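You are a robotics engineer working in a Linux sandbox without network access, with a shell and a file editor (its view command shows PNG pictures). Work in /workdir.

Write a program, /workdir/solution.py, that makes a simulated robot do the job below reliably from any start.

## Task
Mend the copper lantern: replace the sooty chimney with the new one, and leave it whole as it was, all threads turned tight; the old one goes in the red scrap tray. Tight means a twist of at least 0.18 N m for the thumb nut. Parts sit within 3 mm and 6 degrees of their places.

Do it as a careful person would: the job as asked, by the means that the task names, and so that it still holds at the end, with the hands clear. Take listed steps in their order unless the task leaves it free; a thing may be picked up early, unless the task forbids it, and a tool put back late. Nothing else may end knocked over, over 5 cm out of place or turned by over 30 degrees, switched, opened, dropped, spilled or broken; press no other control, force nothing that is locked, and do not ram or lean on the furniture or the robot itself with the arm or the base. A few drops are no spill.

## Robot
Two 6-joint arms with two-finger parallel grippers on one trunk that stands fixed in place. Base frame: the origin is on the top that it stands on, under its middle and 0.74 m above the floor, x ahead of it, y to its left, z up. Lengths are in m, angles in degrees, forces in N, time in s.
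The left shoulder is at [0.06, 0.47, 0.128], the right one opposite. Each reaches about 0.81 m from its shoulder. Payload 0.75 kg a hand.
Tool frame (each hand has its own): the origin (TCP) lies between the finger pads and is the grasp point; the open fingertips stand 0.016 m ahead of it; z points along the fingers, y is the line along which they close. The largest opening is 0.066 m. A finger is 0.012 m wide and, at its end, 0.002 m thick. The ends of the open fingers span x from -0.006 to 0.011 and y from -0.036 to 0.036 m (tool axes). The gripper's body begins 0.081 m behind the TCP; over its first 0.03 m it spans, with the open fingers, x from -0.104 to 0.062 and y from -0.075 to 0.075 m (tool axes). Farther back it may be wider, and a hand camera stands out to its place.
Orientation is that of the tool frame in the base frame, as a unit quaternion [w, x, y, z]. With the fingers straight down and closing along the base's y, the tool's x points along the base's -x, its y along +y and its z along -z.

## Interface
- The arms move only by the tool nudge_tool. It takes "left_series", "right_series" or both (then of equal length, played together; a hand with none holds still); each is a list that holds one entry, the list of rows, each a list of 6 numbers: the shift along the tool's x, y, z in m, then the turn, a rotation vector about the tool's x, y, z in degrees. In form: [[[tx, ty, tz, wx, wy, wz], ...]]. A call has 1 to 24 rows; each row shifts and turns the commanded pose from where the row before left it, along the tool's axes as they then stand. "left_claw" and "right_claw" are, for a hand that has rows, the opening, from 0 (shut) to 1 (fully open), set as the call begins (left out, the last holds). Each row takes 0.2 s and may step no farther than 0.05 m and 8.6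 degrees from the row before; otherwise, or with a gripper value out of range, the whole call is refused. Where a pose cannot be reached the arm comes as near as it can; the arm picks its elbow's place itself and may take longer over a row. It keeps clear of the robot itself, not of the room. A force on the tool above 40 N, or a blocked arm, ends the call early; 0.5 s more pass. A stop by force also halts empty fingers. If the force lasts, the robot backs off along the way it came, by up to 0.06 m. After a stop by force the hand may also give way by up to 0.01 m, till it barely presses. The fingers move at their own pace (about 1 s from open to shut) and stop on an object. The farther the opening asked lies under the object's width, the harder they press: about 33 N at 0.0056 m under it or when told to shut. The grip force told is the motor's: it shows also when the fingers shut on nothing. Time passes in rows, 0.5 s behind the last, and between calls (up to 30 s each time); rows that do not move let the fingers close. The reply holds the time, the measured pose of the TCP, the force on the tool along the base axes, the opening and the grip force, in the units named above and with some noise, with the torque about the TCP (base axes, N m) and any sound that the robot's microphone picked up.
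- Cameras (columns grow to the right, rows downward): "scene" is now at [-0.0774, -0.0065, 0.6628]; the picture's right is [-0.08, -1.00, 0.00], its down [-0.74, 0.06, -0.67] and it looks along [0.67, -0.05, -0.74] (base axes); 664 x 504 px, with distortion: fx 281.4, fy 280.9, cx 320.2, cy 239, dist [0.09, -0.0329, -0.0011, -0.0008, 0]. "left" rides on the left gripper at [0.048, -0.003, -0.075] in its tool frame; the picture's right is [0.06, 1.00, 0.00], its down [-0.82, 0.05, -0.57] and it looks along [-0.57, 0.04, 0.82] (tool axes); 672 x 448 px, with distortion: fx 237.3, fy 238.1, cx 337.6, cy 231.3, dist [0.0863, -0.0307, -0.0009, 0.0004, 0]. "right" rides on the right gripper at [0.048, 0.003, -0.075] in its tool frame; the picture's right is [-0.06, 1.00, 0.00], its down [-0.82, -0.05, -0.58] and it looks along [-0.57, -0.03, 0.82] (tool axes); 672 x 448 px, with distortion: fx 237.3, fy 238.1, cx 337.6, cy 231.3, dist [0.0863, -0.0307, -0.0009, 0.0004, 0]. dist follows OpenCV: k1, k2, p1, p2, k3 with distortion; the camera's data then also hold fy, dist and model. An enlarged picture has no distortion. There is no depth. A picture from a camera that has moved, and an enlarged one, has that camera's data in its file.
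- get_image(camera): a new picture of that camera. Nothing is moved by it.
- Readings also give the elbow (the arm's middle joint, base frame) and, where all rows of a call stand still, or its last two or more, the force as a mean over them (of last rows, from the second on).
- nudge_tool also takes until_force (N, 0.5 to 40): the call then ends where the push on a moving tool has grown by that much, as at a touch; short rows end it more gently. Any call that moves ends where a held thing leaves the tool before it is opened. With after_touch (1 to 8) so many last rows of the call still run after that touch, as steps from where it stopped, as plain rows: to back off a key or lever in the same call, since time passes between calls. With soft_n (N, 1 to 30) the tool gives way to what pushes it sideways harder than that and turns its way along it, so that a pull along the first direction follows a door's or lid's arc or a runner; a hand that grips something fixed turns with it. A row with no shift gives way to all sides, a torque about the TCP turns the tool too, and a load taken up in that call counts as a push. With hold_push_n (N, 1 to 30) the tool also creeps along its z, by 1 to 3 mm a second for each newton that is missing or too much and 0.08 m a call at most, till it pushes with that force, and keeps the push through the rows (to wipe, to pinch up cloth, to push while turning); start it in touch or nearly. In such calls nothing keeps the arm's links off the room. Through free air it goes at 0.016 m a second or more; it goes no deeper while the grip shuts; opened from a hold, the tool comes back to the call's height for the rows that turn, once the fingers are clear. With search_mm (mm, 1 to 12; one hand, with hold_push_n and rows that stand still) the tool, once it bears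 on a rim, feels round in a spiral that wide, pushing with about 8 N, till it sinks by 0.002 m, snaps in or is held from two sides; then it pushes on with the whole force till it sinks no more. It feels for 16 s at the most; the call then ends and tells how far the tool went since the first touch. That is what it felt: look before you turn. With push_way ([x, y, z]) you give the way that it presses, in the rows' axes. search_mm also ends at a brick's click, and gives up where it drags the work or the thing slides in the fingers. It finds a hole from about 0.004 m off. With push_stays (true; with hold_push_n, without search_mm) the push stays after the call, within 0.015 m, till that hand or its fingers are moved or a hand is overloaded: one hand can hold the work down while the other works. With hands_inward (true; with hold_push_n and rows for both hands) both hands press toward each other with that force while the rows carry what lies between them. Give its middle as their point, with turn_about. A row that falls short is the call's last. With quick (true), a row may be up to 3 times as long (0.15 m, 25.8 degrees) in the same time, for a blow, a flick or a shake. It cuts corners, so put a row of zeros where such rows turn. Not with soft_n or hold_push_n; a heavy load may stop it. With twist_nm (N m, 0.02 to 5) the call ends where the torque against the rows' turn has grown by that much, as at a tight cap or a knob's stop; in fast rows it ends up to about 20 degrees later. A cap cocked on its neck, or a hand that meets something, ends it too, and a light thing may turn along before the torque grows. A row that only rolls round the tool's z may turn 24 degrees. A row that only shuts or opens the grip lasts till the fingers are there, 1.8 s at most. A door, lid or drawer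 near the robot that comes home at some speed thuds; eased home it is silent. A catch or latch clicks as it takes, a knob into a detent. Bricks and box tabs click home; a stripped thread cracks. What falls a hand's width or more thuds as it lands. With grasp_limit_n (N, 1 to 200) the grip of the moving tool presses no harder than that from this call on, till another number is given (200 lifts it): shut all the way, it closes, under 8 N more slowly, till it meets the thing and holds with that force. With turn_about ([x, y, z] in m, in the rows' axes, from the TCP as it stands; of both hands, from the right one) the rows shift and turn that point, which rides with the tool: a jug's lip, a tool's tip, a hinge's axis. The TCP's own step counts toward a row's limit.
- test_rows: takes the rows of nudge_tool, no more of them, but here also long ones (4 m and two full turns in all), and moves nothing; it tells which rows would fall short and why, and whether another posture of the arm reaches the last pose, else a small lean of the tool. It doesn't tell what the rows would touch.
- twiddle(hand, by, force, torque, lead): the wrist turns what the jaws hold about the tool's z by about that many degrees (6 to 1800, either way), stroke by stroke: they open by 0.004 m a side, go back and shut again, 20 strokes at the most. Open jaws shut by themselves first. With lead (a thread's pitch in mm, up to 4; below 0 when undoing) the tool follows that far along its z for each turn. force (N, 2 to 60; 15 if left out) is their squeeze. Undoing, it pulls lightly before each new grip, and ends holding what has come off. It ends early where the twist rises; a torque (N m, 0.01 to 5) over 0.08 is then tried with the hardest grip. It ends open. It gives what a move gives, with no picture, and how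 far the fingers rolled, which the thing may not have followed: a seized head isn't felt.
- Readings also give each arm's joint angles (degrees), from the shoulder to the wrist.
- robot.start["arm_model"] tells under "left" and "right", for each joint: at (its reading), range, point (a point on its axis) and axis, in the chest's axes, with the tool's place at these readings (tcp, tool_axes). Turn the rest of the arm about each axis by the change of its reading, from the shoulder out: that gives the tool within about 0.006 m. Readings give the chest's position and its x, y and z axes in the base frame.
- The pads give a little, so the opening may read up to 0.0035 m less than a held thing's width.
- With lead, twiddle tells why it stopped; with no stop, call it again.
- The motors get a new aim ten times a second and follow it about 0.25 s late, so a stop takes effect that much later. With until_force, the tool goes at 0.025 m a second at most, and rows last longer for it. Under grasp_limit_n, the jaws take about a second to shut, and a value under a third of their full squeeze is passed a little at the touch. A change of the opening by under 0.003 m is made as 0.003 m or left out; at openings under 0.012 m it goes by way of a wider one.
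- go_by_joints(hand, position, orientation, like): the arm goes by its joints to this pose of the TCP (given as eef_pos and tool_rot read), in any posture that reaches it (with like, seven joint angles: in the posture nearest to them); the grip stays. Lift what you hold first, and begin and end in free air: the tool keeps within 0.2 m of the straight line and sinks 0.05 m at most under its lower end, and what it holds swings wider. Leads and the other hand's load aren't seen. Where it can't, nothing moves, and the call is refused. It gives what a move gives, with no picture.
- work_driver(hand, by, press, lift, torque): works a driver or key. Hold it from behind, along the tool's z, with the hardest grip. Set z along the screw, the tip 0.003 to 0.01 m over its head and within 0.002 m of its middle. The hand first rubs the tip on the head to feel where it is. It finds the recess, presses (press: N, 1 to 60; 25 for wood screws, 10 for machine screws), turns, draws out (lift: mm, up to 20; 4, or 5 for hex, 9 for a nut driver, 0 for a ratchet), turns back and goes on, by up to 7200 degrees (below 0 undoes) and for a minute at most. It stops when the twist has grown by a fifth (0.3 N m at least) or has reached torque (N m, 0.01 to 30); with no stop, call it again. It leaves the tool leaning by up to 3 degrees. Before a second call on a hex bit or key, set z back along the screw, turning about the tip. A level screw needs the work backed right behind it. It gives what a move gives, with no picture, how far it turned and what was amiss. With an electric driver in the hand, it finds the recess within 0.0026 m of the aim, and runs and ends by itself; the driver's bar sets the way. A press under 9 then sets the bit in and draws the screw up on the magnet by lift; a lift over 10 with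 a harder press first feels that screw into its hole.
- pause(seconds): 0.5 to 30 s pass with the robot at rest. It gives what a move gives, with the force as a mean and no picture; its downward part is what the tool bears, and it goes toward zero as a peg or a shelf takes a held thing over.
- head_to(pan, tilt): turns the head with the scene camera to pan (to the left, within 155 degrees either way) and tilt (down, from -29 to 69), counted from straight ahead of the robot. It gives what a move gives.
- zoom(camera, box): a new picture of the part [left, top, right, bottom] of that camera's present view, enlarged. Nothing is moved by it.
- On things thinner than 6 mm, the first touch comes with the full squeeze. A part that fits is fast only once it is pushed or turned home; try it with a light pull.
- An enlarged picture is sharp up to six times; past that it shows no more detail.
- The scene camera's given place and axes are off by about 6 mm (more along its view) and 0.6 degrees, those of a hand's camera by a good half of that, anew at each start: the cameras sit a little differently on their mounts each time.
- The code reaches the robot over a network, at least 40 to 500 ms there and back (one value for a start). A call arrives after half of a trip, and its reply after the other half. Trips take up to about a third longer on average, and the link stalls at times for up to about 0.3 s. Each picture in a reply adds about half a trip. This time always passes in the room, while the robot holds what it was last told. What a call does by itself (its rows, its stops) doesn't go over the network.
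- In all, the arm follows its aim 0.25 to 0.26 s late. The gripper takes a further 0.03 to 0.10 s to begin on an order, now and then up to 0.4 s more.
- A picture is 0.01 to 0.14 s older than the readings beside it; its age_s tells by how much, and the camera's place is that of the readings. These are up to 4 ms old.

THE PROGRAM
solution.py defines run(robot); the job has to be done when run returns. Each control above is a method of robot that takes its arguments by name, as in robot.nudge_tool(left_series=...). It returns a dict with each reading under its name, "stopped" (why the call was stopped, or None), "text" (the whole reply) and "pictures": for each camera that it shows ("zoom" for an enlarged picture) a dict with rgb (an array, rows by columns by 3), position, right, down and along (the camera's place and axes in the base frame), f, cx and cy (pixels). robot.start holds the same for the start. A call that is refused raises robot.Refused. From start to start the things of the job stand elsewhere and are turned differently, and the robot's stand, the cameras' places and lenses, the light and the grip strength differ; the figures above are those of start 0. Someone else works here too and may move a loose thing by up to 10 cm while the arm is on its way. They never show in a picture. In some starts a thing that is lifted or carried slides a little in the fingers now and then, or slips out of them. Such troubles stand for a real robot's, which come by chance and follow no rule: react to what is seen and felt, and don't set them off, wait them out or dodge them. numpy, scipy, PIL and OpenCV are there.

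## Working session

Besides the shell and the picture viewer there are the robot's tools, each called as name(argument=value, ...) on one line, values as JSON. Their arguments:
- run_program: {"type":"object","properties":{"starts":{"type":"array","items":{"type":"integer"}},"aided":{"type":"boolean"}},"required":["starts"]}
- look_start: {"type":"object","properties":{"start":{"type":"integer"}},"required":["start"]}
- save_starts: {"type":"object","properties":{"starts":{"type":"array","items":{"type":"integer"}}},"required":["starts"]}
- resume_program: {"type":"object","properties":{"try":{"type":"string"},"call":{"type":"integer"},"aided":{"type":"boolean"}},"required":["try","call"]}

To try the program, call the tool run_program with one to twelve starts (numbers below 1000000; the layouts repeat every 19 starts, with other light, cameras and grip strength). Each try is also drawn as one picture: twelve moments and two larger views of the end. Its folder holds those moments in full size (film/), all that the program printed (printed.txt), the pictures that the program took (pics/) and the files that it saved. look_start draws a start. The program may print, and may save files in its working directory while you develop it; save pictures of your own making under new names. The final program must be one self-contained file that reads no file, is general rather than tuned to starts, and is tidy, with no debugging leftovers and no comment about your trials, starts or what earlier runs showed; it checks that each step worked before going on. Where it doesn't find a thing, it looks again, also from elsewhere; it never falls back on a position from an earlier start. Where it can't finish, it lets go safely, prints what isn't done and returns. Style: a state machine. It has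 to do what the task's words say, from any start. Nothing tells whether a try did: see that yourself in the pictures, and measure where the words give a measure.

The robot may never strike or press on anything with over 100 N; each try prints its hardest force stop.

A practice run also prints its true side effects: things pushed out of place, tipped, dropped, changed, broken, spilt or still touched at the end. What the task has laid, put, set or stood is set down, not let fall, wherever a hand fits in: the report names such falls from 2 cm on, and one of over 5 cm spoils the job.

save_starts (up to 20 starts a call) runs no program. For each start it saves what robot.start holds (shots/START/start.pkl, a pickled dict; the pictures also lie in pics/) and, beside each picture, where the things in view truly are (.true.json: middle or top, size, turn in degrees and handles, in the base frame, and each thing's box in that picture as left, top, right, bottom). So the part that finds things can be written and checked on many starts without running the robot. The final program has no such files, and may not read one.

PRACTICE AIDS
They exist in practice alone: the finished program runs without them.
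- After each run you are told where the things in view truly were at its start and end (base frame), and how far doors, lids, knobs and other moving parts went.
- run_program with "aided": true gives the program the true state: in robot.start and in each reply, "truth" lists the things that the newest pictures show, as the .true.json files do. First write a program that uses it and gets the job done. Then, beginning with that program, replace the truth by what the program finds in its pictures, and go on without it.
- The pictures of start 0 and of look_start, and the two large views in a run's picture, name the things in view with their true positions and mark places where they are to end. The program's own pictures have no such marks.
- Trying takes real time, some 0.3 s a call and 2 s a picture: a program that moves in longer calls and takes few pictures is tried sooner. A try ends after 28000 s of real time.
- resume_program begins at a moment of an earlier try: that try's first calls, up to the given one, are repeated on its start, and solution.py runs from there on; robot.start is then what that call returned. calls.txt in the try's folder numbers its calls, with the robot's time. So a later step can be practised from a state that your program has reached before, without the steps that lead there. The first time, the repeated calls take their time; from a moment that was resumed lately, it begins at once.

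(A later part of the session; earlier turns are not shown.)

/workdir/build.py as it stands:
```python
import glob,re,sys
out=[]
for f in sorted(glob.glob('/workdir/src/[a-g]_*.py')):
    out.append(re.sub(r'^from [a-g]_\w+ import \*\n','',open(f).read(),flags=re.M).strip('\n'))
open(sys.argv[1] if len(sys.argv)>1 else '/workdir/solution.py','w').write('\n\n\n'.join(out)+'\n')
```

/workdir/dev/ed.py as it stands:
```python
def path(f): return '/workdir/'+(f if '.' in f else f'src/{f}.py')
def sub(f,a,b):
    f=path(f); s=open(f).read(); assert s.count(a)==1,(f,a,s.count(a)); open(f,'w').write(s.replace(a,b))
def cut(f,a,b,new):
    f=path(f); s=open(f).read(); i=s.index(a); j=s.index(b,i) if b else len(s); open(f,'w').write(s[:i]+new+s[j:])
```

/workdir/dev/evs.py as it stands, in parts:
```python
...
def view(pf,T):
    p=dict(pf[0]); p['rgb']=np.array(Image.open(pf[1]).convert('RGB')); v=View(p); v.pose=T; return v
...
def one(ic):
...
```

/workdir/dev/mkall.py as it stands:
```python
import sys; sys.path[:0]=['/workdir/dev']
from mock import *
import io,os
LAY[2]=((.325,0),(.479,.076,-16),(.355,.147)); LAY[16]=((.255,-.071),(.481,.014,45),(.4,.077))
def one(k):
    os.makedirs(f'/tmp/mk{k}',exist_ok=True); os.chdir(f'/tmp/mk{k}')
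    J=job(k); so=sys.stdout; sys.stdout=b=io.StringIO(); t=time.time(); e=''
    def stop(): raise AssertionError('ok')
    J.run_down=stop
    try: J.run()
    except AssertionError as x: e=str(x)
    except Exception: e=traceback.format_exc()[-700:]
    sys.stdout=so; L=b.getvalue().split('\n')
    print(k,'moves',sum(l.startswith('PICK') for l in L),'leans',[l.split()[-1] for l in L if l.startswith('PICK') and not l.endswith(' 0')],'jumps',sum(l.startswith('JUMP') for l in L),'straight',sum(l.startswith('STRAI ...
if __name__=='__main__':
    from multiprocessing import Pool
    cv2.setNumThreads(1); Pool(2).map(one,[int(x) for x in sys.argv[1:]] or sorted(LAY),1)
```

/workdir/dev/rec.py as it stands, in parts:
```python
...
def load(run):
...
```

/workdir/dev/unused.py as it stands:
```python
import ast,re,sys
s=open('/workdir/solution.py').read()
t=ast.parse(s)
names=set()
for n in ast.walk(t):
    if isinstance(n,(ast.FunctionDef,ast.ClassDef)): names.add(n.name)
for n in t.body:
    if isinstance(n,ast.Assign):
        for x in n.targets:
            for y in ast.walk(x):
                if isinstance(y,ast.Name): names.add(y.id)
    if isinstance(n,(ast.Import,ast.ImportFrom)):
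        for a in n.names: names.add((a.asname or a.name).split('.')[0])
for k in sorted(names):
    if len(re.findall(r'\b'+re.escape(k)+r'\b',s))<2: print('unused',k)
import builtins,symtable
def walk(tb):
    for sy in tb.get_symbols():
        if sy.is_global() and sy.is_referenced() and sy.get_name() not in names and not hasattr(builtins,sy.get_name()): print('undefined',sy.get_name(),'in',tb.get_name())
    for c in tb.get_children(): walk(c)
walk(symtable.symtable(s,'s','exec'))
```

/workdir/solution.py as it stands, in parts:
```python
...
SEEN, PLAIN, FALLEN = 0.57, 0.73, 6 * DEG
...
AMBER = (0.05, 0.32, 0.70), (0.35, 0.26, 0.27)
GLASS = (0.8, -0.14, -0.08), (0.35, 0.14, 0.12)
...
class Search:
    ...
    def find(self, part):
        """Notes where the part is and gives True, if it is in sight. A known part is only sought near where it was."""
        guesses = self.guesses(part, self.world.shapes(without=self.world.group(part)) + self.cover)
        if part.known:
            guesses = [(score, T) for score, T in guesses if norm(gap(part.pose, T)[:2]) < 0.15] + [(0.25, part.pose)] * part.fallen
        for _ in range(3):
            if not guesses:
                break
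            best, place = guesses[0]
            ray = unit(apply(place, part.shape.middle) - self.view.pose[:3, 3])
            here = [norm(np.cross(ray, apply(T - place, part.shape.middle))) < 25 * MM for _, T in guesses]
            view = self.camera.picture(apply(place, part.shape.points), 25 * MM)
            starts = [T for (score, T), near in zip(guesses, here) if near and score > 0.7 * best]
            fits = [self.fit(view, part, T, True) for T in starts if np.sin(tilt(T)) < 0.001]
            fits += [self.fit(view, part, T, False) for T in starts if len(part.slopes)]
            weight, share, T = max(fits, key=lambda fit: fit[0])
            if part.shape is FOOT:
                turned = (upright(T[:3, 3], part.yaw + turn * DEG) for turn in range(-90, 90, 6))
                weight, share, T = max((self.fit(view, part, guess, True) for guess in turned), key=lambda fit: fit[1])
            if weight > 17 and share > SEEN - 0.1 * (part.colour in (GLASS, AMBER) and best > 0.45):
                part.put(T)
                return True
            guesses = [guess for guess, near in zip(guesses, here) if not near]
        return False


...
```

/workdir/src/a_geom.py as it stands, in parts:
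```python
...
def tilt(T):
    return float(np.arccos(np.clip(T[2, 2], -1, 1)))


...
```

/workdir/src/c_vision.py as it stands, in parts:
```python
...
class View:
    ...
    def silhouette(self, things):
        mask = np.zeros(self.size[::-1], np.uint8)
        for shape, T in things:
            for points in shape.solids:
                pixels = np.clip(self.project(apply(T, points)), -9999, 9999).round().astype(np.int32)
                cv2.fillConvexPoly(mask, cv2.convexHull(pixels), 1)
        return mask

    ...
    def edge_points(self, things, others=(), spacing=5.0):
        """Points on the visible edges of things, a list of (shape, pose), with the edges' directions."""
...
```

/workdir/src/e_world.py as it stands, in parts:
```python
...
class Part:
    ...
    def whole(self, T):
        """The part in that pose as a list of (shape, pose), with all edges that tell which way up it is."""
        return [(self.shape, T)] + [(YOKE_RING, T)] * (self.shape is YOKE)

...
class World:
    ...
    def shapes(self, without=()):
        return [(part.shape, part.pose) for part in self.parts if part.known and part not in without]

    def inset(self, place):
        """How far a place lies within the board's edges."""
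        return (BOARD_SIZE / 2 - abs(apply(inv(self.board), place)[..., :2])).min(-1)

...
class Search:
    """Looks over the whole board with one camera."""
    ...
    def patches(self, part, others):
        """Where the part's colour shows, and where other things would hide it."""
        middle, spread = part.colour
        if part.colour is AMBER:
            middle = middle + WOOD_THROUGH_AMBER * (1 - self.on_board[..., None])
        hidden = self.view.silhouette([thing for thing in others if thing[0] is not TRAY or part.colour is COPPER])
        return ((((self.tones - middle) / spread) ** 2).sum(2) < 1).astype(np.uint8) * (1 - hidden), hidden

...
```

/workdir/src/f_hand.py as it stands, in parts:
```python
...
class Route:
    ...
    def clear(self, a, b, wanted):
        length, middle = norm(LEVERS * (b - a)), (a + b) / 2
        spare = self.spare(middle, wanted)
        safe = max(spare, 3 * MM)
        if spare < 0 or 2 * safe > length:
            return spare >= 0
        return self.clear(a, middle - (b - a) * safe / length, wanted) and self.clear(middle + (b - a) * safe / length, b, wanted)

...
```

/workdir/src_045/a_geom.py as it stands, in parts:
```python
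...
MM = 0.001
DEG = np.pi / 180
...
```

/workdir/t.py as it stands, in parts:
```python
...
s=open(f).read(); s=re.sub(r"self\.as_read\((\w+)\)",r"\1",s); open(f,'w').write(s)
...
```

View /workdir/runs/051_start178/film.png

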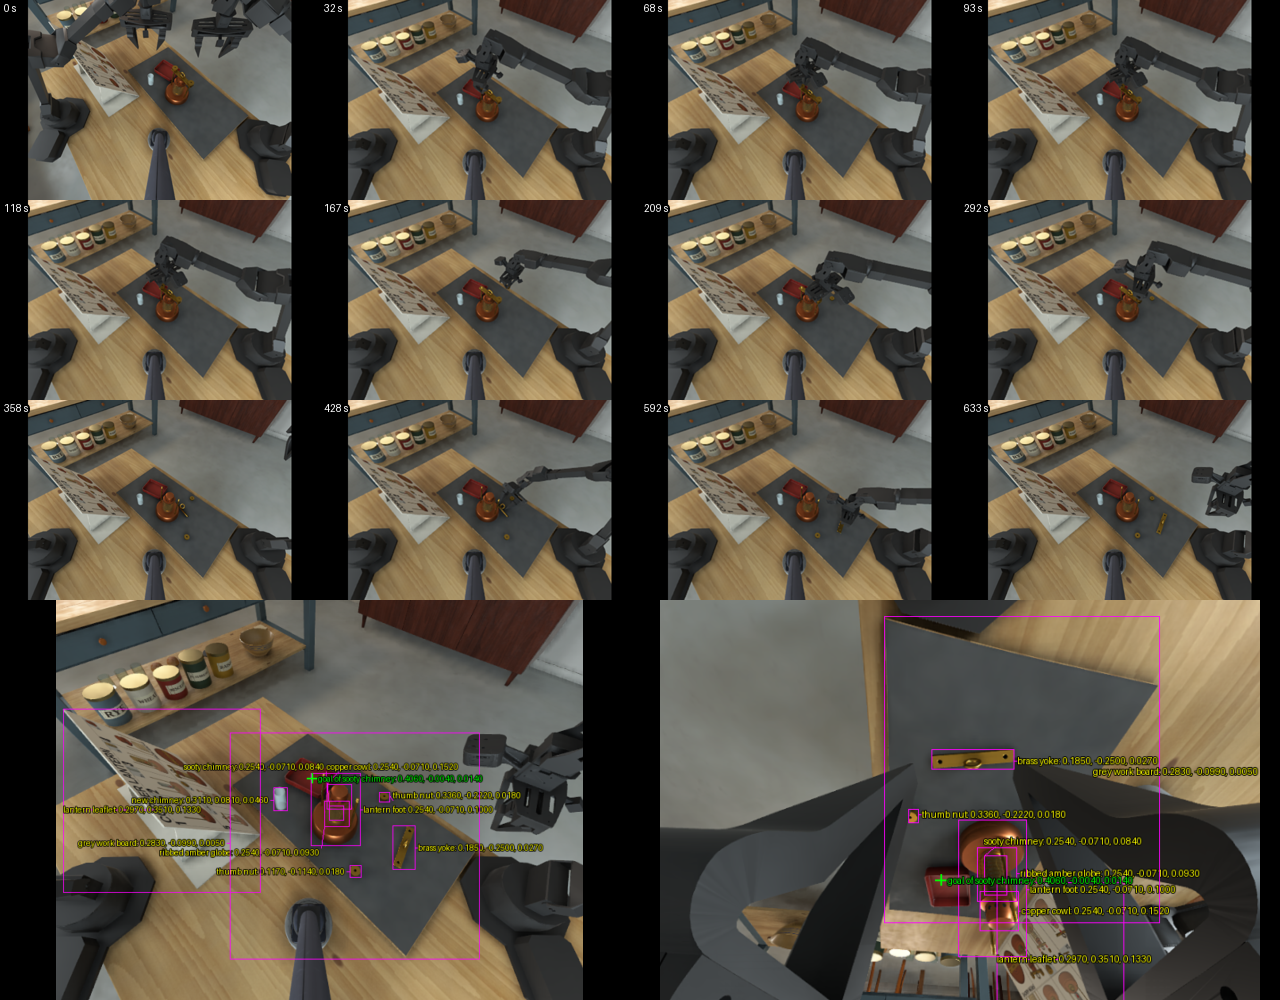

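```bash
cd /workdir && cat dev/evs.py; cat src/c_vision.py | sed -n 60,194p
```

```text
"""Replays Search.find on the offline cases. args: set [filter words] ; env V=1 draws the wrong ones, A=1 lists all."""
from finds import *
import dv,time
def view(pf,T):
    p=dict(pf[0]); p['rgb']=np.array(Image.open(pf[1]).convert('RGB')); v=View(p); v.pose=T; return v
class Cam:
    def __init__(s,c): s.c=c; s.wide=None
    def picture(s,points,margin):
        c=s.c
        if s.wide is None: s.wide=s.last=view(c['wide'],c['pose']); return s.wide
        for pf in c['close']:
            v=view(pf,c['pose'])
            if v.shows(points,25).all(): s.last=v; return v
        w=s.wide; px=w.project(np.vstack([points+margin*e for e in np.vstack([np.eye(3),-np.eye(3)])]))
        k=min(2.8,*(w.size/np.ptp(px,axis=0))); o=(px.min(0)+px.max(0))/2*k-w.size/2
        p=dict(c['wide'][0],rgb=cv2.warpAffine(w.rgb,np.array([[k,0,-o[0]],[0,k,-o[1]]]),tuple(w.size),flags=cv2.INTER_CUBIC),f=w.f*k,cx=w.centre[0]*k-o[0],cy=w.centre[1]*k-o[1])
        s.last=v=View(p); v.pose=c['pose']; return v
def setup(c):
    W=World(); W.board=c['board']; W.tray.put(c['tray'])
    part=next(p for p in W.parts if p.name==c['name']); part.put(None)
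    others=[(eval(n),T) for n,T in c['others']]; W.shapes=lambda without=():others
    cam=Cam(c); return W,part,cam,Search(W,cam),others
def fold(name,t): return min(t,180-t) if 'chimney' in name or name=='globe' else t
def one(ic):
    i,c=ic; tag=f"#{i}# {c['run'][2:].replace('_start','s')} o{c['k']} {c['cam']} {c['name']}"
    if not all(any(w in tag for w in ws.split(',')) for ws in sys.argv[2:]): return None
    W,part,cam,S,others=setup(c); S.cover=[(MAST,np.eye(4))]*(c['cam']=='hand'); t0=time.process_time(); r=S.find(part); dt=time.process_time()-t0; im=None
    if r:
        m=apply(part.pose,part.shape.middle)/MM; d,t,z=min((norm((m-p)[:2]),t,p[2]) for p,t in c['T']); f=tilt(part.pose)/DEG
        res='absent' if d>35 else 'ok' if abs(fold(c['name'],f)-fold(c['name'],t))<(9 if c['cam']=='hand' else 20) and part.fallen==(fold(c['name'],t)>9) else 'wrong'
        txt=f"got {f:.0f} true {t:.0f} d {d:.0f} dz {m[2]-z:.0f}"
    else: res,txt='none' if min(p[2] for p,t in c['T'])>-9 else 'ok',str([(p.astype(int).tolist(),int(t)) for p,t in c['T']])+(' (was found)' if c['F'] else '')
    if res!='ok' or os.environ.get('A'):
        im=dv.draw(cam.last,[(part.shape,part.pose)],others) if r else cam.last.rgb.copy()
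        if r:
            px=cam.last.project(part.points); mid=(px.min(0)+px.max(0))/2; h=max(np.ptp(px,axis=0).max()*.8,50); im=cv2.getRectSubPix(im,(int(2*h),)*2,tuple(mid.round()+.5))
        im=cv2.resize(im,(250,250),interpolation=cv2.INTER_AREA if len(im)>250 else cv2.INTER_NEAREST); cv2.putText(im,f"{i} {c['cam']} {res} {txt[:16]}",(3,14),0,0.42,(255,255,0),1)
    return c,tag,res,txt,dt,im
if __name__=='__main__':
    from multiprocessing import Pool
    cv2.setNumThreads(1); C=Counter(); ims=[]; D={}
    for c,tag,res,txt,dt,im in filter(None,Pool(2).map(one,list(enumerate(pickle.load(open(f'/workdir/v/{sys.argv[1]}.pkl','rb')))),2)):
        C[c['name'],c['cam'],res]+=1; D.setdefault((c['name'],c['cam']),[]).append(dt)
        if im is not None: print(tag,res,txt); ims.append(im)
    for k in sorted(D): print(*k,{x[2]:C[x] for x in C if x[:2]==k},'cpu',round(np.mean(D[k]),1),round(max(D[k]),1))
    if ims: dv.sheet(ims[:24],min(6,len(ims)))
        window = np.pad(likeness, reach)[y:y + h + 2 * reach, x:x + w + 2 * reach]
        _, score, _, corner = cv2.minMaxLoc(cv2.matchTemplate(window, template, cv2.TM_CCORR))
        place = self.on_level(self.project(T[:3, 3]) + corner - reach, T[2, 3])
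        return score, pose(place, T)

    def edge_points(self, things, others=(), spacing=5.0):
        """Points on the visible edges of things, a list of (shape, pose), with the edges' directions."""
        eye = self.pose[:3, 3]
        points, ways = [], []
        for shape, T in things:
            a, b = (apply(T, ends) for ends in shape.outline(apply(inv(T), eye)))
            length = np.minimum(np.linalg.norm(self.project(a) - self.project(b), axis=1), 1500)
            total = np.cumsum(length)
            marks = np.arange(spacing / 2, total[-1] if len(total) else 0, spacing)
            k = np.searchsorted(total, marks)
            points.append(b[k] + (a[k] - b[k]) * ((total[k] - marks) / length[k])[:, None])
            ways.append(unit(b[k] - a[k]))
        points, ways = np.vstack(points), np.vstack(ways)
        keep = self.shows(points)
        points, ways = points[keep], ways[keep]
        for group, grow in ((things, -0.1 * MM), (others, 0.7 * MM)):
            for shape, T in group:
                keep = ~shape.hides(apply(inv(T), eye), apply(inv(T), points), grow)
                points, ways = points[keep], ways[keep]
        return points, ways

    def normals(self, points, ways):
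        pixels = self.project(points)
        along = unit(self.project(points + 0.1 * MM * ways) - pixels)
        return pixels, along[:, ::-1] * [1, -1]

    def steps_across(self, pixels, normals, reach):
        """For each pixel, the offsets along its normal and the strengths of the tone steps there."""
        offsets = np.arange(-reach - 2, reach + 3, dtype=float)
        grid = pixels[:, None] + normals[:, None] * offsets[None, :, None]
        side = (normals[:, ::-1] * [1, -1])[:, None]
        tones = sum(cv2.remap(self.tones, (grid + k * side).astype(np.float32), None, cv2.INTER_LINEAR,
                              borderMode=cv2.BORDER_REPLICATE) for k in (-2, 0, 2)) / 3
        slope = np.linalg.norm(tones[:, 2:] - tones[:, :-2], axis=2) / 2
        before, here, after = slope[:, :-2], slope[:, 1:-1], slope[:, 2:]
        peak = (here >= before) & (here > after) & (here > 0.012)
        fine = np.clip(0.5 * (before - after) / np.minimum(before - 2 * here + after, -1e-9), -0.5, 0.5)
        return offsets[2:-2] + fine, np.where(peak, here / (here + 0.03), 0)

    def best_shifts(self, pixels, normals, reach, count):
        """The shifts in the picture, up to reach pixels, that lay these edge pixels best on the picture's edges."""
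        scale = int(np.clip(reach // 20, 2, 4))
        small = cv2.resize(self.tones, None, fx=1 / scale, fy=1 / scale, interpolation=cv2.INTER_AREA)
        gx, gy = cv2.Sobel(small, -1, 1, 0, scale=1 / 8), cv2.Sobel(small, -1, 0, 1, scale=1 / 8)
        xx, yy, xy = (gx * gx).sum(2), (gy * gy).sum(2), (gx * gy).sum(2)
        field = cv2.GaussianBlur(cv2.merge([xx - yy, 2 * xy]) / (xx + yy + 0.03 ** 2)[..., None], (0, 0), 1.0)
        r = int(reach // scale) + 1
        field = np.pad(field, ((r, r), (r, r), (0, 0)))
        score = np.zeros((2 * r + 1, 2 * r + 1), np.float32)
        cells = np.clip(((pixels + 0.5) // scale).astype(int), 0, np.array(small.shape[1::-1]) - 1)
        for (u, v), (nx, ny) in zip(cells, normals):
            patch = field[v:v + 2 * r + 1, u:u + 2 * r + 1]
            score += patch[..., 0] * (nx * nx - ny * ny) + patch[..., 1] * (2 * nx * ny)
        peaks = np.argwhere(score >= cv2.dilate(score, np.ones((5, 5))))
        peaks = peaks[np.argsort(-score[peaks[:, 0], peaks[:, 1]])[:count]]
        return (peaks[:, ::-1] - r) * float(scale)

    def refine(self, things, others, frame, spread, move, widths):
        """Improves move, a shift and turn of things in the axes of frame; gives it with the share of edges met."""
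        share, count = 0.0, 0
        for width in widths:
            M = frame @ pose(move[:3], rot(move[3:])) @ inv(frame)
            points, ways = self.edge_points([(shape, M @ T) for shape, T in things], others)
            count = len(points)
            if count < 12:
                return move, 0.0, count
            pixels, normals = self.normals(points, ways)
            offsets, strength = self.steps_across(pixels, normals, int(2.5 * width + 1))
            rate = self.rates(apply(inv(M @ frame), points), frame, move)
            rate = np.einsum("ik,ikj->ij", normals, rate)
            step = np.zeros(6)
            for sigma in width * np.array([1.0, 0.85, 0.7, 0.6]):
                likely = strength * np.exp(-0.5 * ((offsets - (rate @ step)[:, None]) / sigma) ** 2)
                total = likely.sum(1) + 1e-9
                aim = (likely * offsets).sum(1) / total
                weight = total / (total + 0.15) / (2 * sigma) ** 2
                normal = rate.T @ (rate * weight[:, None]) + np.diag(spread ** -2.0)
                step = np.linalg.solve(normal, rate.T @ (weight * aim) - move * spread ** -2.0)
            move = move + step
            miss = (offsets - (rate @ step)[:, None]) / 1.5
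            share = float((np.minimum(strength / 0.45, 1) * np.exp(-0.5 * miss ** 2)).max(1).mean())
        return move, share, count

    def rates(self, local, frame, move):
        """How the pixels of these points change with each of the six numbers of move."""
        def pixels(m):
            return self.project(apply(frame @ pose(m[:3], rot(m[3:])), local))
        now = pixels(move)
        return np.stack([(pixels(move + 1e-5 * e) - now) / 1e-5 for e in np.eye(6)], -1)

    def fit(self, things, others, frame, spread, search=0.0, guesses=3):
        """Moves things as one body onto the picture's edges.

        spread is how far they may shift along (m) and turn about (rad) the axes of frame; search is how far
        off (m) they may be across the view. Gives the motion and the share of their edges that were found.
        """
        spread = np.maximum(np.array(spread, float), 1e-6)
        starts = [np.zeros(6)]
        points, ways = self.edge_points(things, others)
        if len(points) < 12:
            return np.eye(4), 0.0
        if search:
            depth = np.median(apply(inv(self.pose), points)[:, 2])
            rate = self.rates(apply(inv(frame), points), frame, starts[0]).reshape(-1, 6)
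            normal = rate.T @ rate / len(points) + np.diag(spread ** -2.0) * 25
            for shift in self.best_shifts(*self.normals(points, ways), min(search * self.f / depth, 250), guesses):
                if norm(shift) > 4:
                    starts.append(np.linalg.solve(normal, rate.T @ np.tile(shift, len(points)) / len(points)))
        tries = [self.refine(things, others, frame, spread, move, (7, 4, 2.5, 1.6)) for move in starts]
        move = max(tries, key=lambda t: t[1] * min(1.0, 1.5 * t[2] / len(points)))[0]
        move, share, _ = self.refine(things, others, frame, spread, move, (2.0, 1.3, 1.1))
        return frame @ pose(move[:3], rot(move[3:])) @ inv(frame), share


class Camera:
    def __init__(self, robot, name):
        self.robot, self.name = robot, name
        self.lens, self.error = View(robot.start["pictures"][name]), np.zeros(3)

    def picture(self, points, margin, lens=None):
        """An enlarged picture that takes in these points."""
        lens = lens or self.lens
        points = np.vstack([points + margin * way for way in np.vstack([np.eye(3), -np.eye(3)])])
        pixels = (lens.project(points) - lens.centre) * 1.04 + lens.centre
        middle = (pixels.min(0) + pixels.max(0)) / 2
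        low = np.clip(np.minimum(pixels.min(0), middle - [60, 40]), [70, 0], lens.size - [190, 80])
        high = np.clip(pixels.max(0), low + [120, 80], lens.size - [70, 0])
        view = View(self.robot.zoom(camera=self.name, box=[int(x) for x in (*low, *high)])["pictures"]["zoom"])
        view.pose = shifted(view.pose, self.error)
        return view
```

```bash
cd /workdir && cat > dev/evstat.py <<'EOF'
from evs import *
import e_world
L=[]
bf=Search.best_fit
def best_fit(s,view,part,starts):
    w,sh,T=r=bf(s,view,part,starts); others=s.world.shapes()+s.cover
    n=len(view.edge_points(part.whole(T),others)[0]); n0=len(view.edge_points(part.whole(T),[])[0])
    col,hid=s.patches(part,others); ins=s.view.silhouette([(part.shape,T)])
    vis=(ins*(1-hid)).sum()
    L.append((w,sh,n/max(n0,1),s.world.inset(T[:3,3])/MM,tilt(T)/DEG,(ins*col).sum()/max(vis,1))); return r
Search.best_fit=best_fit
def two(ic):
    L.clear(); r=one(ic)
    return r and (r[1],r[2],r[3],list(L))
if __name__=='__main__':
    from multiprocessing import Pool
    cv2.setNumThreads(1)
    R=list(filter(None,Pool(2).map(two,list(enumerate(pickle.load(open(f'/workdir/v/{sys.argv[1]}.pkl','rb')))),2)))
    pickle.dump(R,open('/workdir/v/stat.pkl','wb'))
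EOF
cd dev && time python evstat.py set42 && python - <<'EOF'
import pickle,numpy as np
R=pickle.load(open('/workdir/v/stat.pkl','rb'))
from collections import Counter
print(Counter(r[1] for r in R))
for tag,res,txt,L in R:
    if res in('absent','wrong'): print(tag,res,txt[:28],np.round(L[-1],2).tolist())
print('ok off board / low vis')
for tag,res,txt,L in R:
    if res=='ok' and L and txt.startswith('got') and (L[-1][3]<-10 or L[-1][2]<.55 or L[-1][1]<.66): print(tag,txt[:28],np.round(L[-1],2).tolist())
EOF
```

```text
Counter({'ok': 138, 'absent': 21, 'none': 11, 'wrong': 5})
#29# 2s131 o63 hand cowl absent got 110 true 38 d 516 dz 0 [29.11, 0.64, 1.0, -74.36, 109.64, 0.37]
#30# 2s131 o64 hand cowl absent got 115 true 38 d 520 dz -3 [31.79, 0.57, 1.0, -65.43, 115.21, 0.4]
#31# 2s131 o65 hand cowl absent got 116 true 38 d 519 dz -3 [31.68, 0.58, 1.0, -64.3, 115.62, 0.34]
#35# 2s131 o97 hand cowl absent got 114 true 38 d 512 dz 3 [27.85, 0.6, 1.0, -63.1, 114.21, 0.3]
#38# 2s131 o123 hand cowl absent got 115 true 38 d 521 dz -4 [31.72, 0.58, 1.0, -65.9, 114.93, 0.38]
#45# 2s131 o172 hand cowl absent got 115 true 38 d 517 dz -2 [33.91, 0.59, 1.0, -60.17, 114.88, 0.37]
#49# 2s131 o231 hand cowl absent got 112 true 38 d 515 dz -2 [29.11, 0.61, 1.0, -59.3, 111.88, 0.4]
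#50# 2s131 o238 hand cowl absent got 114 true 38 d 517 dz -3 [35.1, 0.59, 1.0, -59.28, 113.73, 0.39]
#56# 2s131 o281 hand cowl absent got 113 true 38 d 514 dz -0 [28.15, 0.61, 1.0, -58.93, 112.96, 0.41]
#78# 2s133 o133 hand cowl absent got 160 true 110 d 1855 dz 7 [22.06, 0.59, 1.0, -69.84, 159.53, 0.27]
#113# 2s136 o135 head thumb nut absent got 180 true 0 d 36 dz -0 [32.81, 0.7, 1.0, 55.06, 180.0, 0.39]
#121# 2s137 o56 hand thumb nut absent got 56 true 0 d 278 dz 2 [17.03, 0.91, 0.59, 122.55, 55.56, 0.56]
#122# 2s137 o58 hand thumb nut absent got 58 true 0 d 291 dz 4 [23.09, 0.9, 0.63, 91.87, 57.89, 0.59]
#123# 2s137 o60 hand thumb nut absent got 38 true 0 d 386 dz 3 [19.99, 0.72, 0.93, 81.8, 37.61, 0.55]
#127# 2s137 o71 hand thumb nut absent got 56 true 0 d 285 dz 3 [18.67, 0.93, 0.61, 111.66, 55.51, 0.57]
#130# 2s137 o84 hand thumb nut absent got 36 true 0 d 390 dz 1 [18.58, 0.72, 0.93, 79.4, 35.9, 0.55]
#131# 2s137 o111 hand thumb nut absent got 56 true 0 d 279 dz 3 [17.85, 0.92, 0.6, 120.47, 55.54, 0.6]
#141# 2s139 o80 head cowl wrong got 27 true 177 d 4 dz 7 [36.14, 0.75, 0.54, 107.1, 26.84, 0.73]
#152# 2s139 o131 hand globe absent got 51 true 14 d 52 dz -39 [19.79, 0.58, 0.61, 114.23, 51.36, 0.78]
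#153# 2s139 o139 head globe absent got 47 true 14 d 44 dz -36 [33.32, 0.68, 1.0, 119.07, 47.37, 0.64]
#154# 2s139 o152 head globe wrong got 47 true 0 d 18 dz -31 [21.02, 0.69, 0.81, 156.15, 47.48, 0.85]
#157# 2s139 o164 hand globe wrong got 41 true 0 d 34 dz -30 [37.36, 0.62, 0.85, 73.48, 40.52, 0.85]
#158# 2s139 o166 hand globe absent got 44 true 0 d 36 dz -28 [25.59, 0.6, 0.7, 103.7, 44.39, 0.68]
#159# 2s139 o173 head globe wrong got 58 true 0 d 18 dz -40 [23.91, 0.74, 0.78, 152.28, 57.61, 0.89]
#160# 2s139 o181 hand globe wrong got 43 true 0 d 28 dz -26 [29.71, 0.68, 0.61, 98.74, 43.45, 0.83]
#166# 2s139 o190 hand globe absent got 52 true 0 d 85 dz -38 [29.15, 0.62, 0.63, 85.15, 52.32, 0.6]
ok off board / low vis
#26# 2s131 o59 hand cowl got 38 true 38 d 8 dz 3 [42.47, 0.85, 0.44, 3.53, 38.33, 0.59]
#32# 2s131 o76 hand cowl got 38 true 38 d 7 dz 2 [45.8, 0.85, 0.48, 3.0, 38.11, 0.58]
#46# 2s131 o187 hand cowl got 38 true 38 d 5 dz -1 [40.67, 0.86, 0.41, -0.26, 37.88, 0.6]
#89# 2s135 o74 head thumb nut got 0 true 0 d 15 dz 1 [25.45, 0.93, 0.51, 79.62, 0.0, 0.93]
#97# 2s135 o113 head thumb nut got 0 true 0 d 14 dz 0 [25.47, 0.93, 0.51, 79.61, 0.0, 0.94]
#108# 2s136 o81 hand globe got 90 true 90 d 3 dz 2 [77.28, 0.97, 0.4, -88.94, 90.16, 0.74]
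#116# 2s136 o141 hand globe got 90 true 90 d 6 dz -2 [156.94, 0.8, 1.0, -14.21, 90.33, 0.81]
#164# 2s139 o187 hand globe got 0 true 0 d 18 dz -38 [40.17, 0.58, 0.62, 111.32, 0.0, 0.86]
real	6m12.718s
user	11m48.624s
sys	0m1.516s
```

```bash
cd /workdir && python - <<'EOF'
import pickle,numpy as np
R=pickle.load(open('/workdir/v/stat.pkl','rb'))
D={}
for tag,res,txt,L in R:
    if res=='ok' and L and txt.startswith('got'): D.setdefault((' '.join(tag.split()[3:]),L[-1][4]>6),[]).append((round(L[-1][0]),round(L[-1][1],2)))
for k in sorted(D): print(k,len(D[k]),sorted(D[k])[:5])
for tag,res,txt,L in R:
    if res=='none': print(tag,txt[:70],[np.round(l[:5],2).tolist() for l in L])
EOF
```

```text
('hand cowl', False) 1 [(259, 0.89)]
('hand cowl', True) 12 [(41, 0.86), (42, 0.85), (46, 0.85), (99, 0.86), (120, 0.9)]
('hand globe', False) 3 [(40, 0.58), (140, 0.81), (241, 0.92)]
('hand globe', True) 4 [(77, 0.97), (98, 0.8), (131, 0.83), (157, 0.8)]
('hand new chimney', False) 8 [(116, 0.89), (147, 0.87), (154, 0.94), (158, 0.87), (174, 0.92)]
('hand new chimney', True) 1 [(132, 0.94)]
('hand sooty chimney', False) 1 [(180, 0.95)]
('hand thumb nut', False) 5 [(65, 0.78), (67, 0.8), (70, 0.83), (79, 0.88), (92, 0.91)]
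('hand thumb nut', True) 8 [(54, 0.84), (62, 0.9), (63, 0.82), (64, 0.92), (68, 0.78)]
('hand yoke', False) 1 [(95, 0.71)]
('hand yoke', True) 4 [(90, 0.84), (91, 0.94), (92, 0.85), (99, 0.89)]
('head cowl', False) 5 [(89, 0.83), (98, 0.88), (164, 0.88), (166, 0.88), (192, 0.91)]
('head cowl', True) 4 [(54, 0.85), (57, 0.88), (59, 0.89), (87, 0.89)]
('head globe', False) 5 [(145, 0.82), (145, 0.82), (160, 0.86), (224, 0.88), (228, 0.89)]
('head globe', True) 2 [(25, 0.76), (131, 0.85)]
('head new chimney', False) 20 [(65, 0.83), (67, 0.83), (67, 0.83), (69, 0.85), (69, 0.86)]
('head new chimney', True) 1 [(38, 0.92)]
('head sooty chimney', False) 5 [(61, 0.89), (62, 0.9), (81, 0.85), (116, 0.91), (135, 0.95)]
('head sooty chimney', True) 3 [(54, 0.92), (54, 0.93), (83, 0.92)]
('head thumb nut', False) 25 [(25, 0.93), (25, 0.93), (27, 0.87), (36, 0.91), (36, 0.91)]
('head thumb nut', True) 5 [(26, 0.79), (26, 0.91), (29, 0.84), (29, 0.89), (48, 0.88)]
('head yoke', False) 8 [(71, 0.8), (73, 0.8), (141, 0.84), (142, 0.84), (144, 0.82)]
('head yoke', True) 4 [(72, 0.78), (74, 0.78), (75, 0.79), (85, 0.83)]
#43# 2s131 o167 hand cowl [([455, -172, 29], 38)] [[18.42, 0.52, 0.45, -23.76, 109.96]]
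#110# 2s136 o126 hand globe [([146, 69, 28], 90)] [[-6.76, 0.32, 1.0, 41.45, 79.01], [16.45, 0.72, 0.3, -49.32, 49.15]]
#126# 2s137 o70 hand thumb nut [([60, -355, 10], 38), ([325, -219, 18], 0)] [[6.86, 0.74, 0.22, 90.82, 91.21]]
#129# 2s137 o83 hand thumb nut [([60, -355, 10], 38), ([325, -219, 18], 0)] [[9.79, 0.73, 0.36, 112.84, 85.59]]
#155# 2s139 o159 hand globe [([255, -71, 93], 0)] []
#156# 2s139 o163 hand globe [([255, -71, 93], 0)] []
#161# 2s139 o182 hand globe [([255, -70, 93], 0)] []
#162# 2s139 o183 hand globe [([255, -70, 93], 0)] (was found) []
#163# 2s139 o184 hand globe [([255, -70, 93], 0)] []
#165# 2s139 o189 hand globe [([255, -70, 93], 0)] []
#167# 2s139 o192 hand globe [([255, -70, 93], 0)] []
```

```bash
cd /workdir && python - <<'EOF'
import sys; sys.path[:0]=['/workdir/dev']
from ed import *
sub('e_world',"""            if weight > 17 and share > SEEN - 0.1 * (part.colour in (GLASS, AMBER) and best > 0.45):
""","""            needed = PLAIN if part.entry and self.world.inset(T[:3, 3]) < -30 * MM else SEEN
            if weight > 24 and share > needed - 0.1 * (part.colour in (GLASS, AMBER) and best > 0.45):
""")
EOF
time python dev/mkall.py 2>&1 | tail -25; python build.py; python dev/unused.py; wc solution.py; awk 'length>140' solution.py | wc -l
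```

```text
Still running in the background as job /tmp/bash_jobs.1000/9588449ee6ff (pid 10818).
```

```bash
cd /workdir; J=/tmp/bash_jobs.1000/9588449ee6ff; cat $J/rc; cat $J/stdout | cut -c1-200; cat $J/stderr | tail; ps aux | grep mkall | head -4
```

```text
0
1 moves 13 leans ['35', '25'] jumps 0 straight 0 cpu 59 ok
0 moves 13 leans ['20', '75'] jumps 2 straight 0 cpu 78 ok
2 moves 13 leans ['45', '40'] jumps 2 straight 0 cpu 70 ok
3 moves 12 leans ['20'] jumps 0 straight 0 cpu 58 ok
5 moves 12 leans ['5', '20'] jumps 0 straight 0 cpu 64 ok
4 moves 13 leans ['30', '55'] jumps 4 straight 0 cpu 73 ok
6 moves 13 leans ['25', '25'] jumps 0 straight 0 cpu 62 ok
7 moves 12 leans ['5', '20'] jumps 0 straight 0 cpu 63 ok
9 moves 12 leans ['35'] jumps 0 straight 0 cpu 58 ok
8 moves 12 leans ['45'] jumps 2 straight 0 cpu 69 ok
10 moves 13 leans ['35', '25'] jumps 0 straight 0 cpu 66 ok
11 moves 13 leans ['30', '25'] jumps 0 straight 0 cpu 60 ok
13 moves 13 leans ['25', '15'] jumps 0 straight 0 cpu 68 ok
12 moves 13 leans ['35', '55'] jumps 4 straight 0 cpu 73 ok
15 moves 13 leans ['30', '25'] jumps 0 straight 0 cpu 63 ok
16 moves 13 leans ['30', '25'] jumps 0 straight 0 cpu 64 ok
17 moves 13 leans ['20', '20'] jumps 0 straight 0 cpu 65 ok
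18 moves 12 leans ['5', '25'] jumps 0 straight 0 cpu 68 ok
unused decide
unused draw_near
unused prepare
unused put_on
unused rake_free
unused recover
unused seat_yoke
unused stand_up
unused take_off
undefined x in top
undefined z in top
undefined y in top
undefined side in top
undefined ring in top
  2161  13618 108329 solution.py
3

real	9m54.274s
user	19m0.382s
sys	0m0.657s
agent    10962  0.0  0.0   4320  2648 ?        S    01:42   0:00 grep mkall
```

```bash
cd /workdir && python build.py && cp solution.py built_052.py && rm -rf src_052 && cp -r src src_052 && python -c "import solution" && df -h /workdir | tail -1
```

```text
/dev/vda        252G   11G   71G  13% /
```

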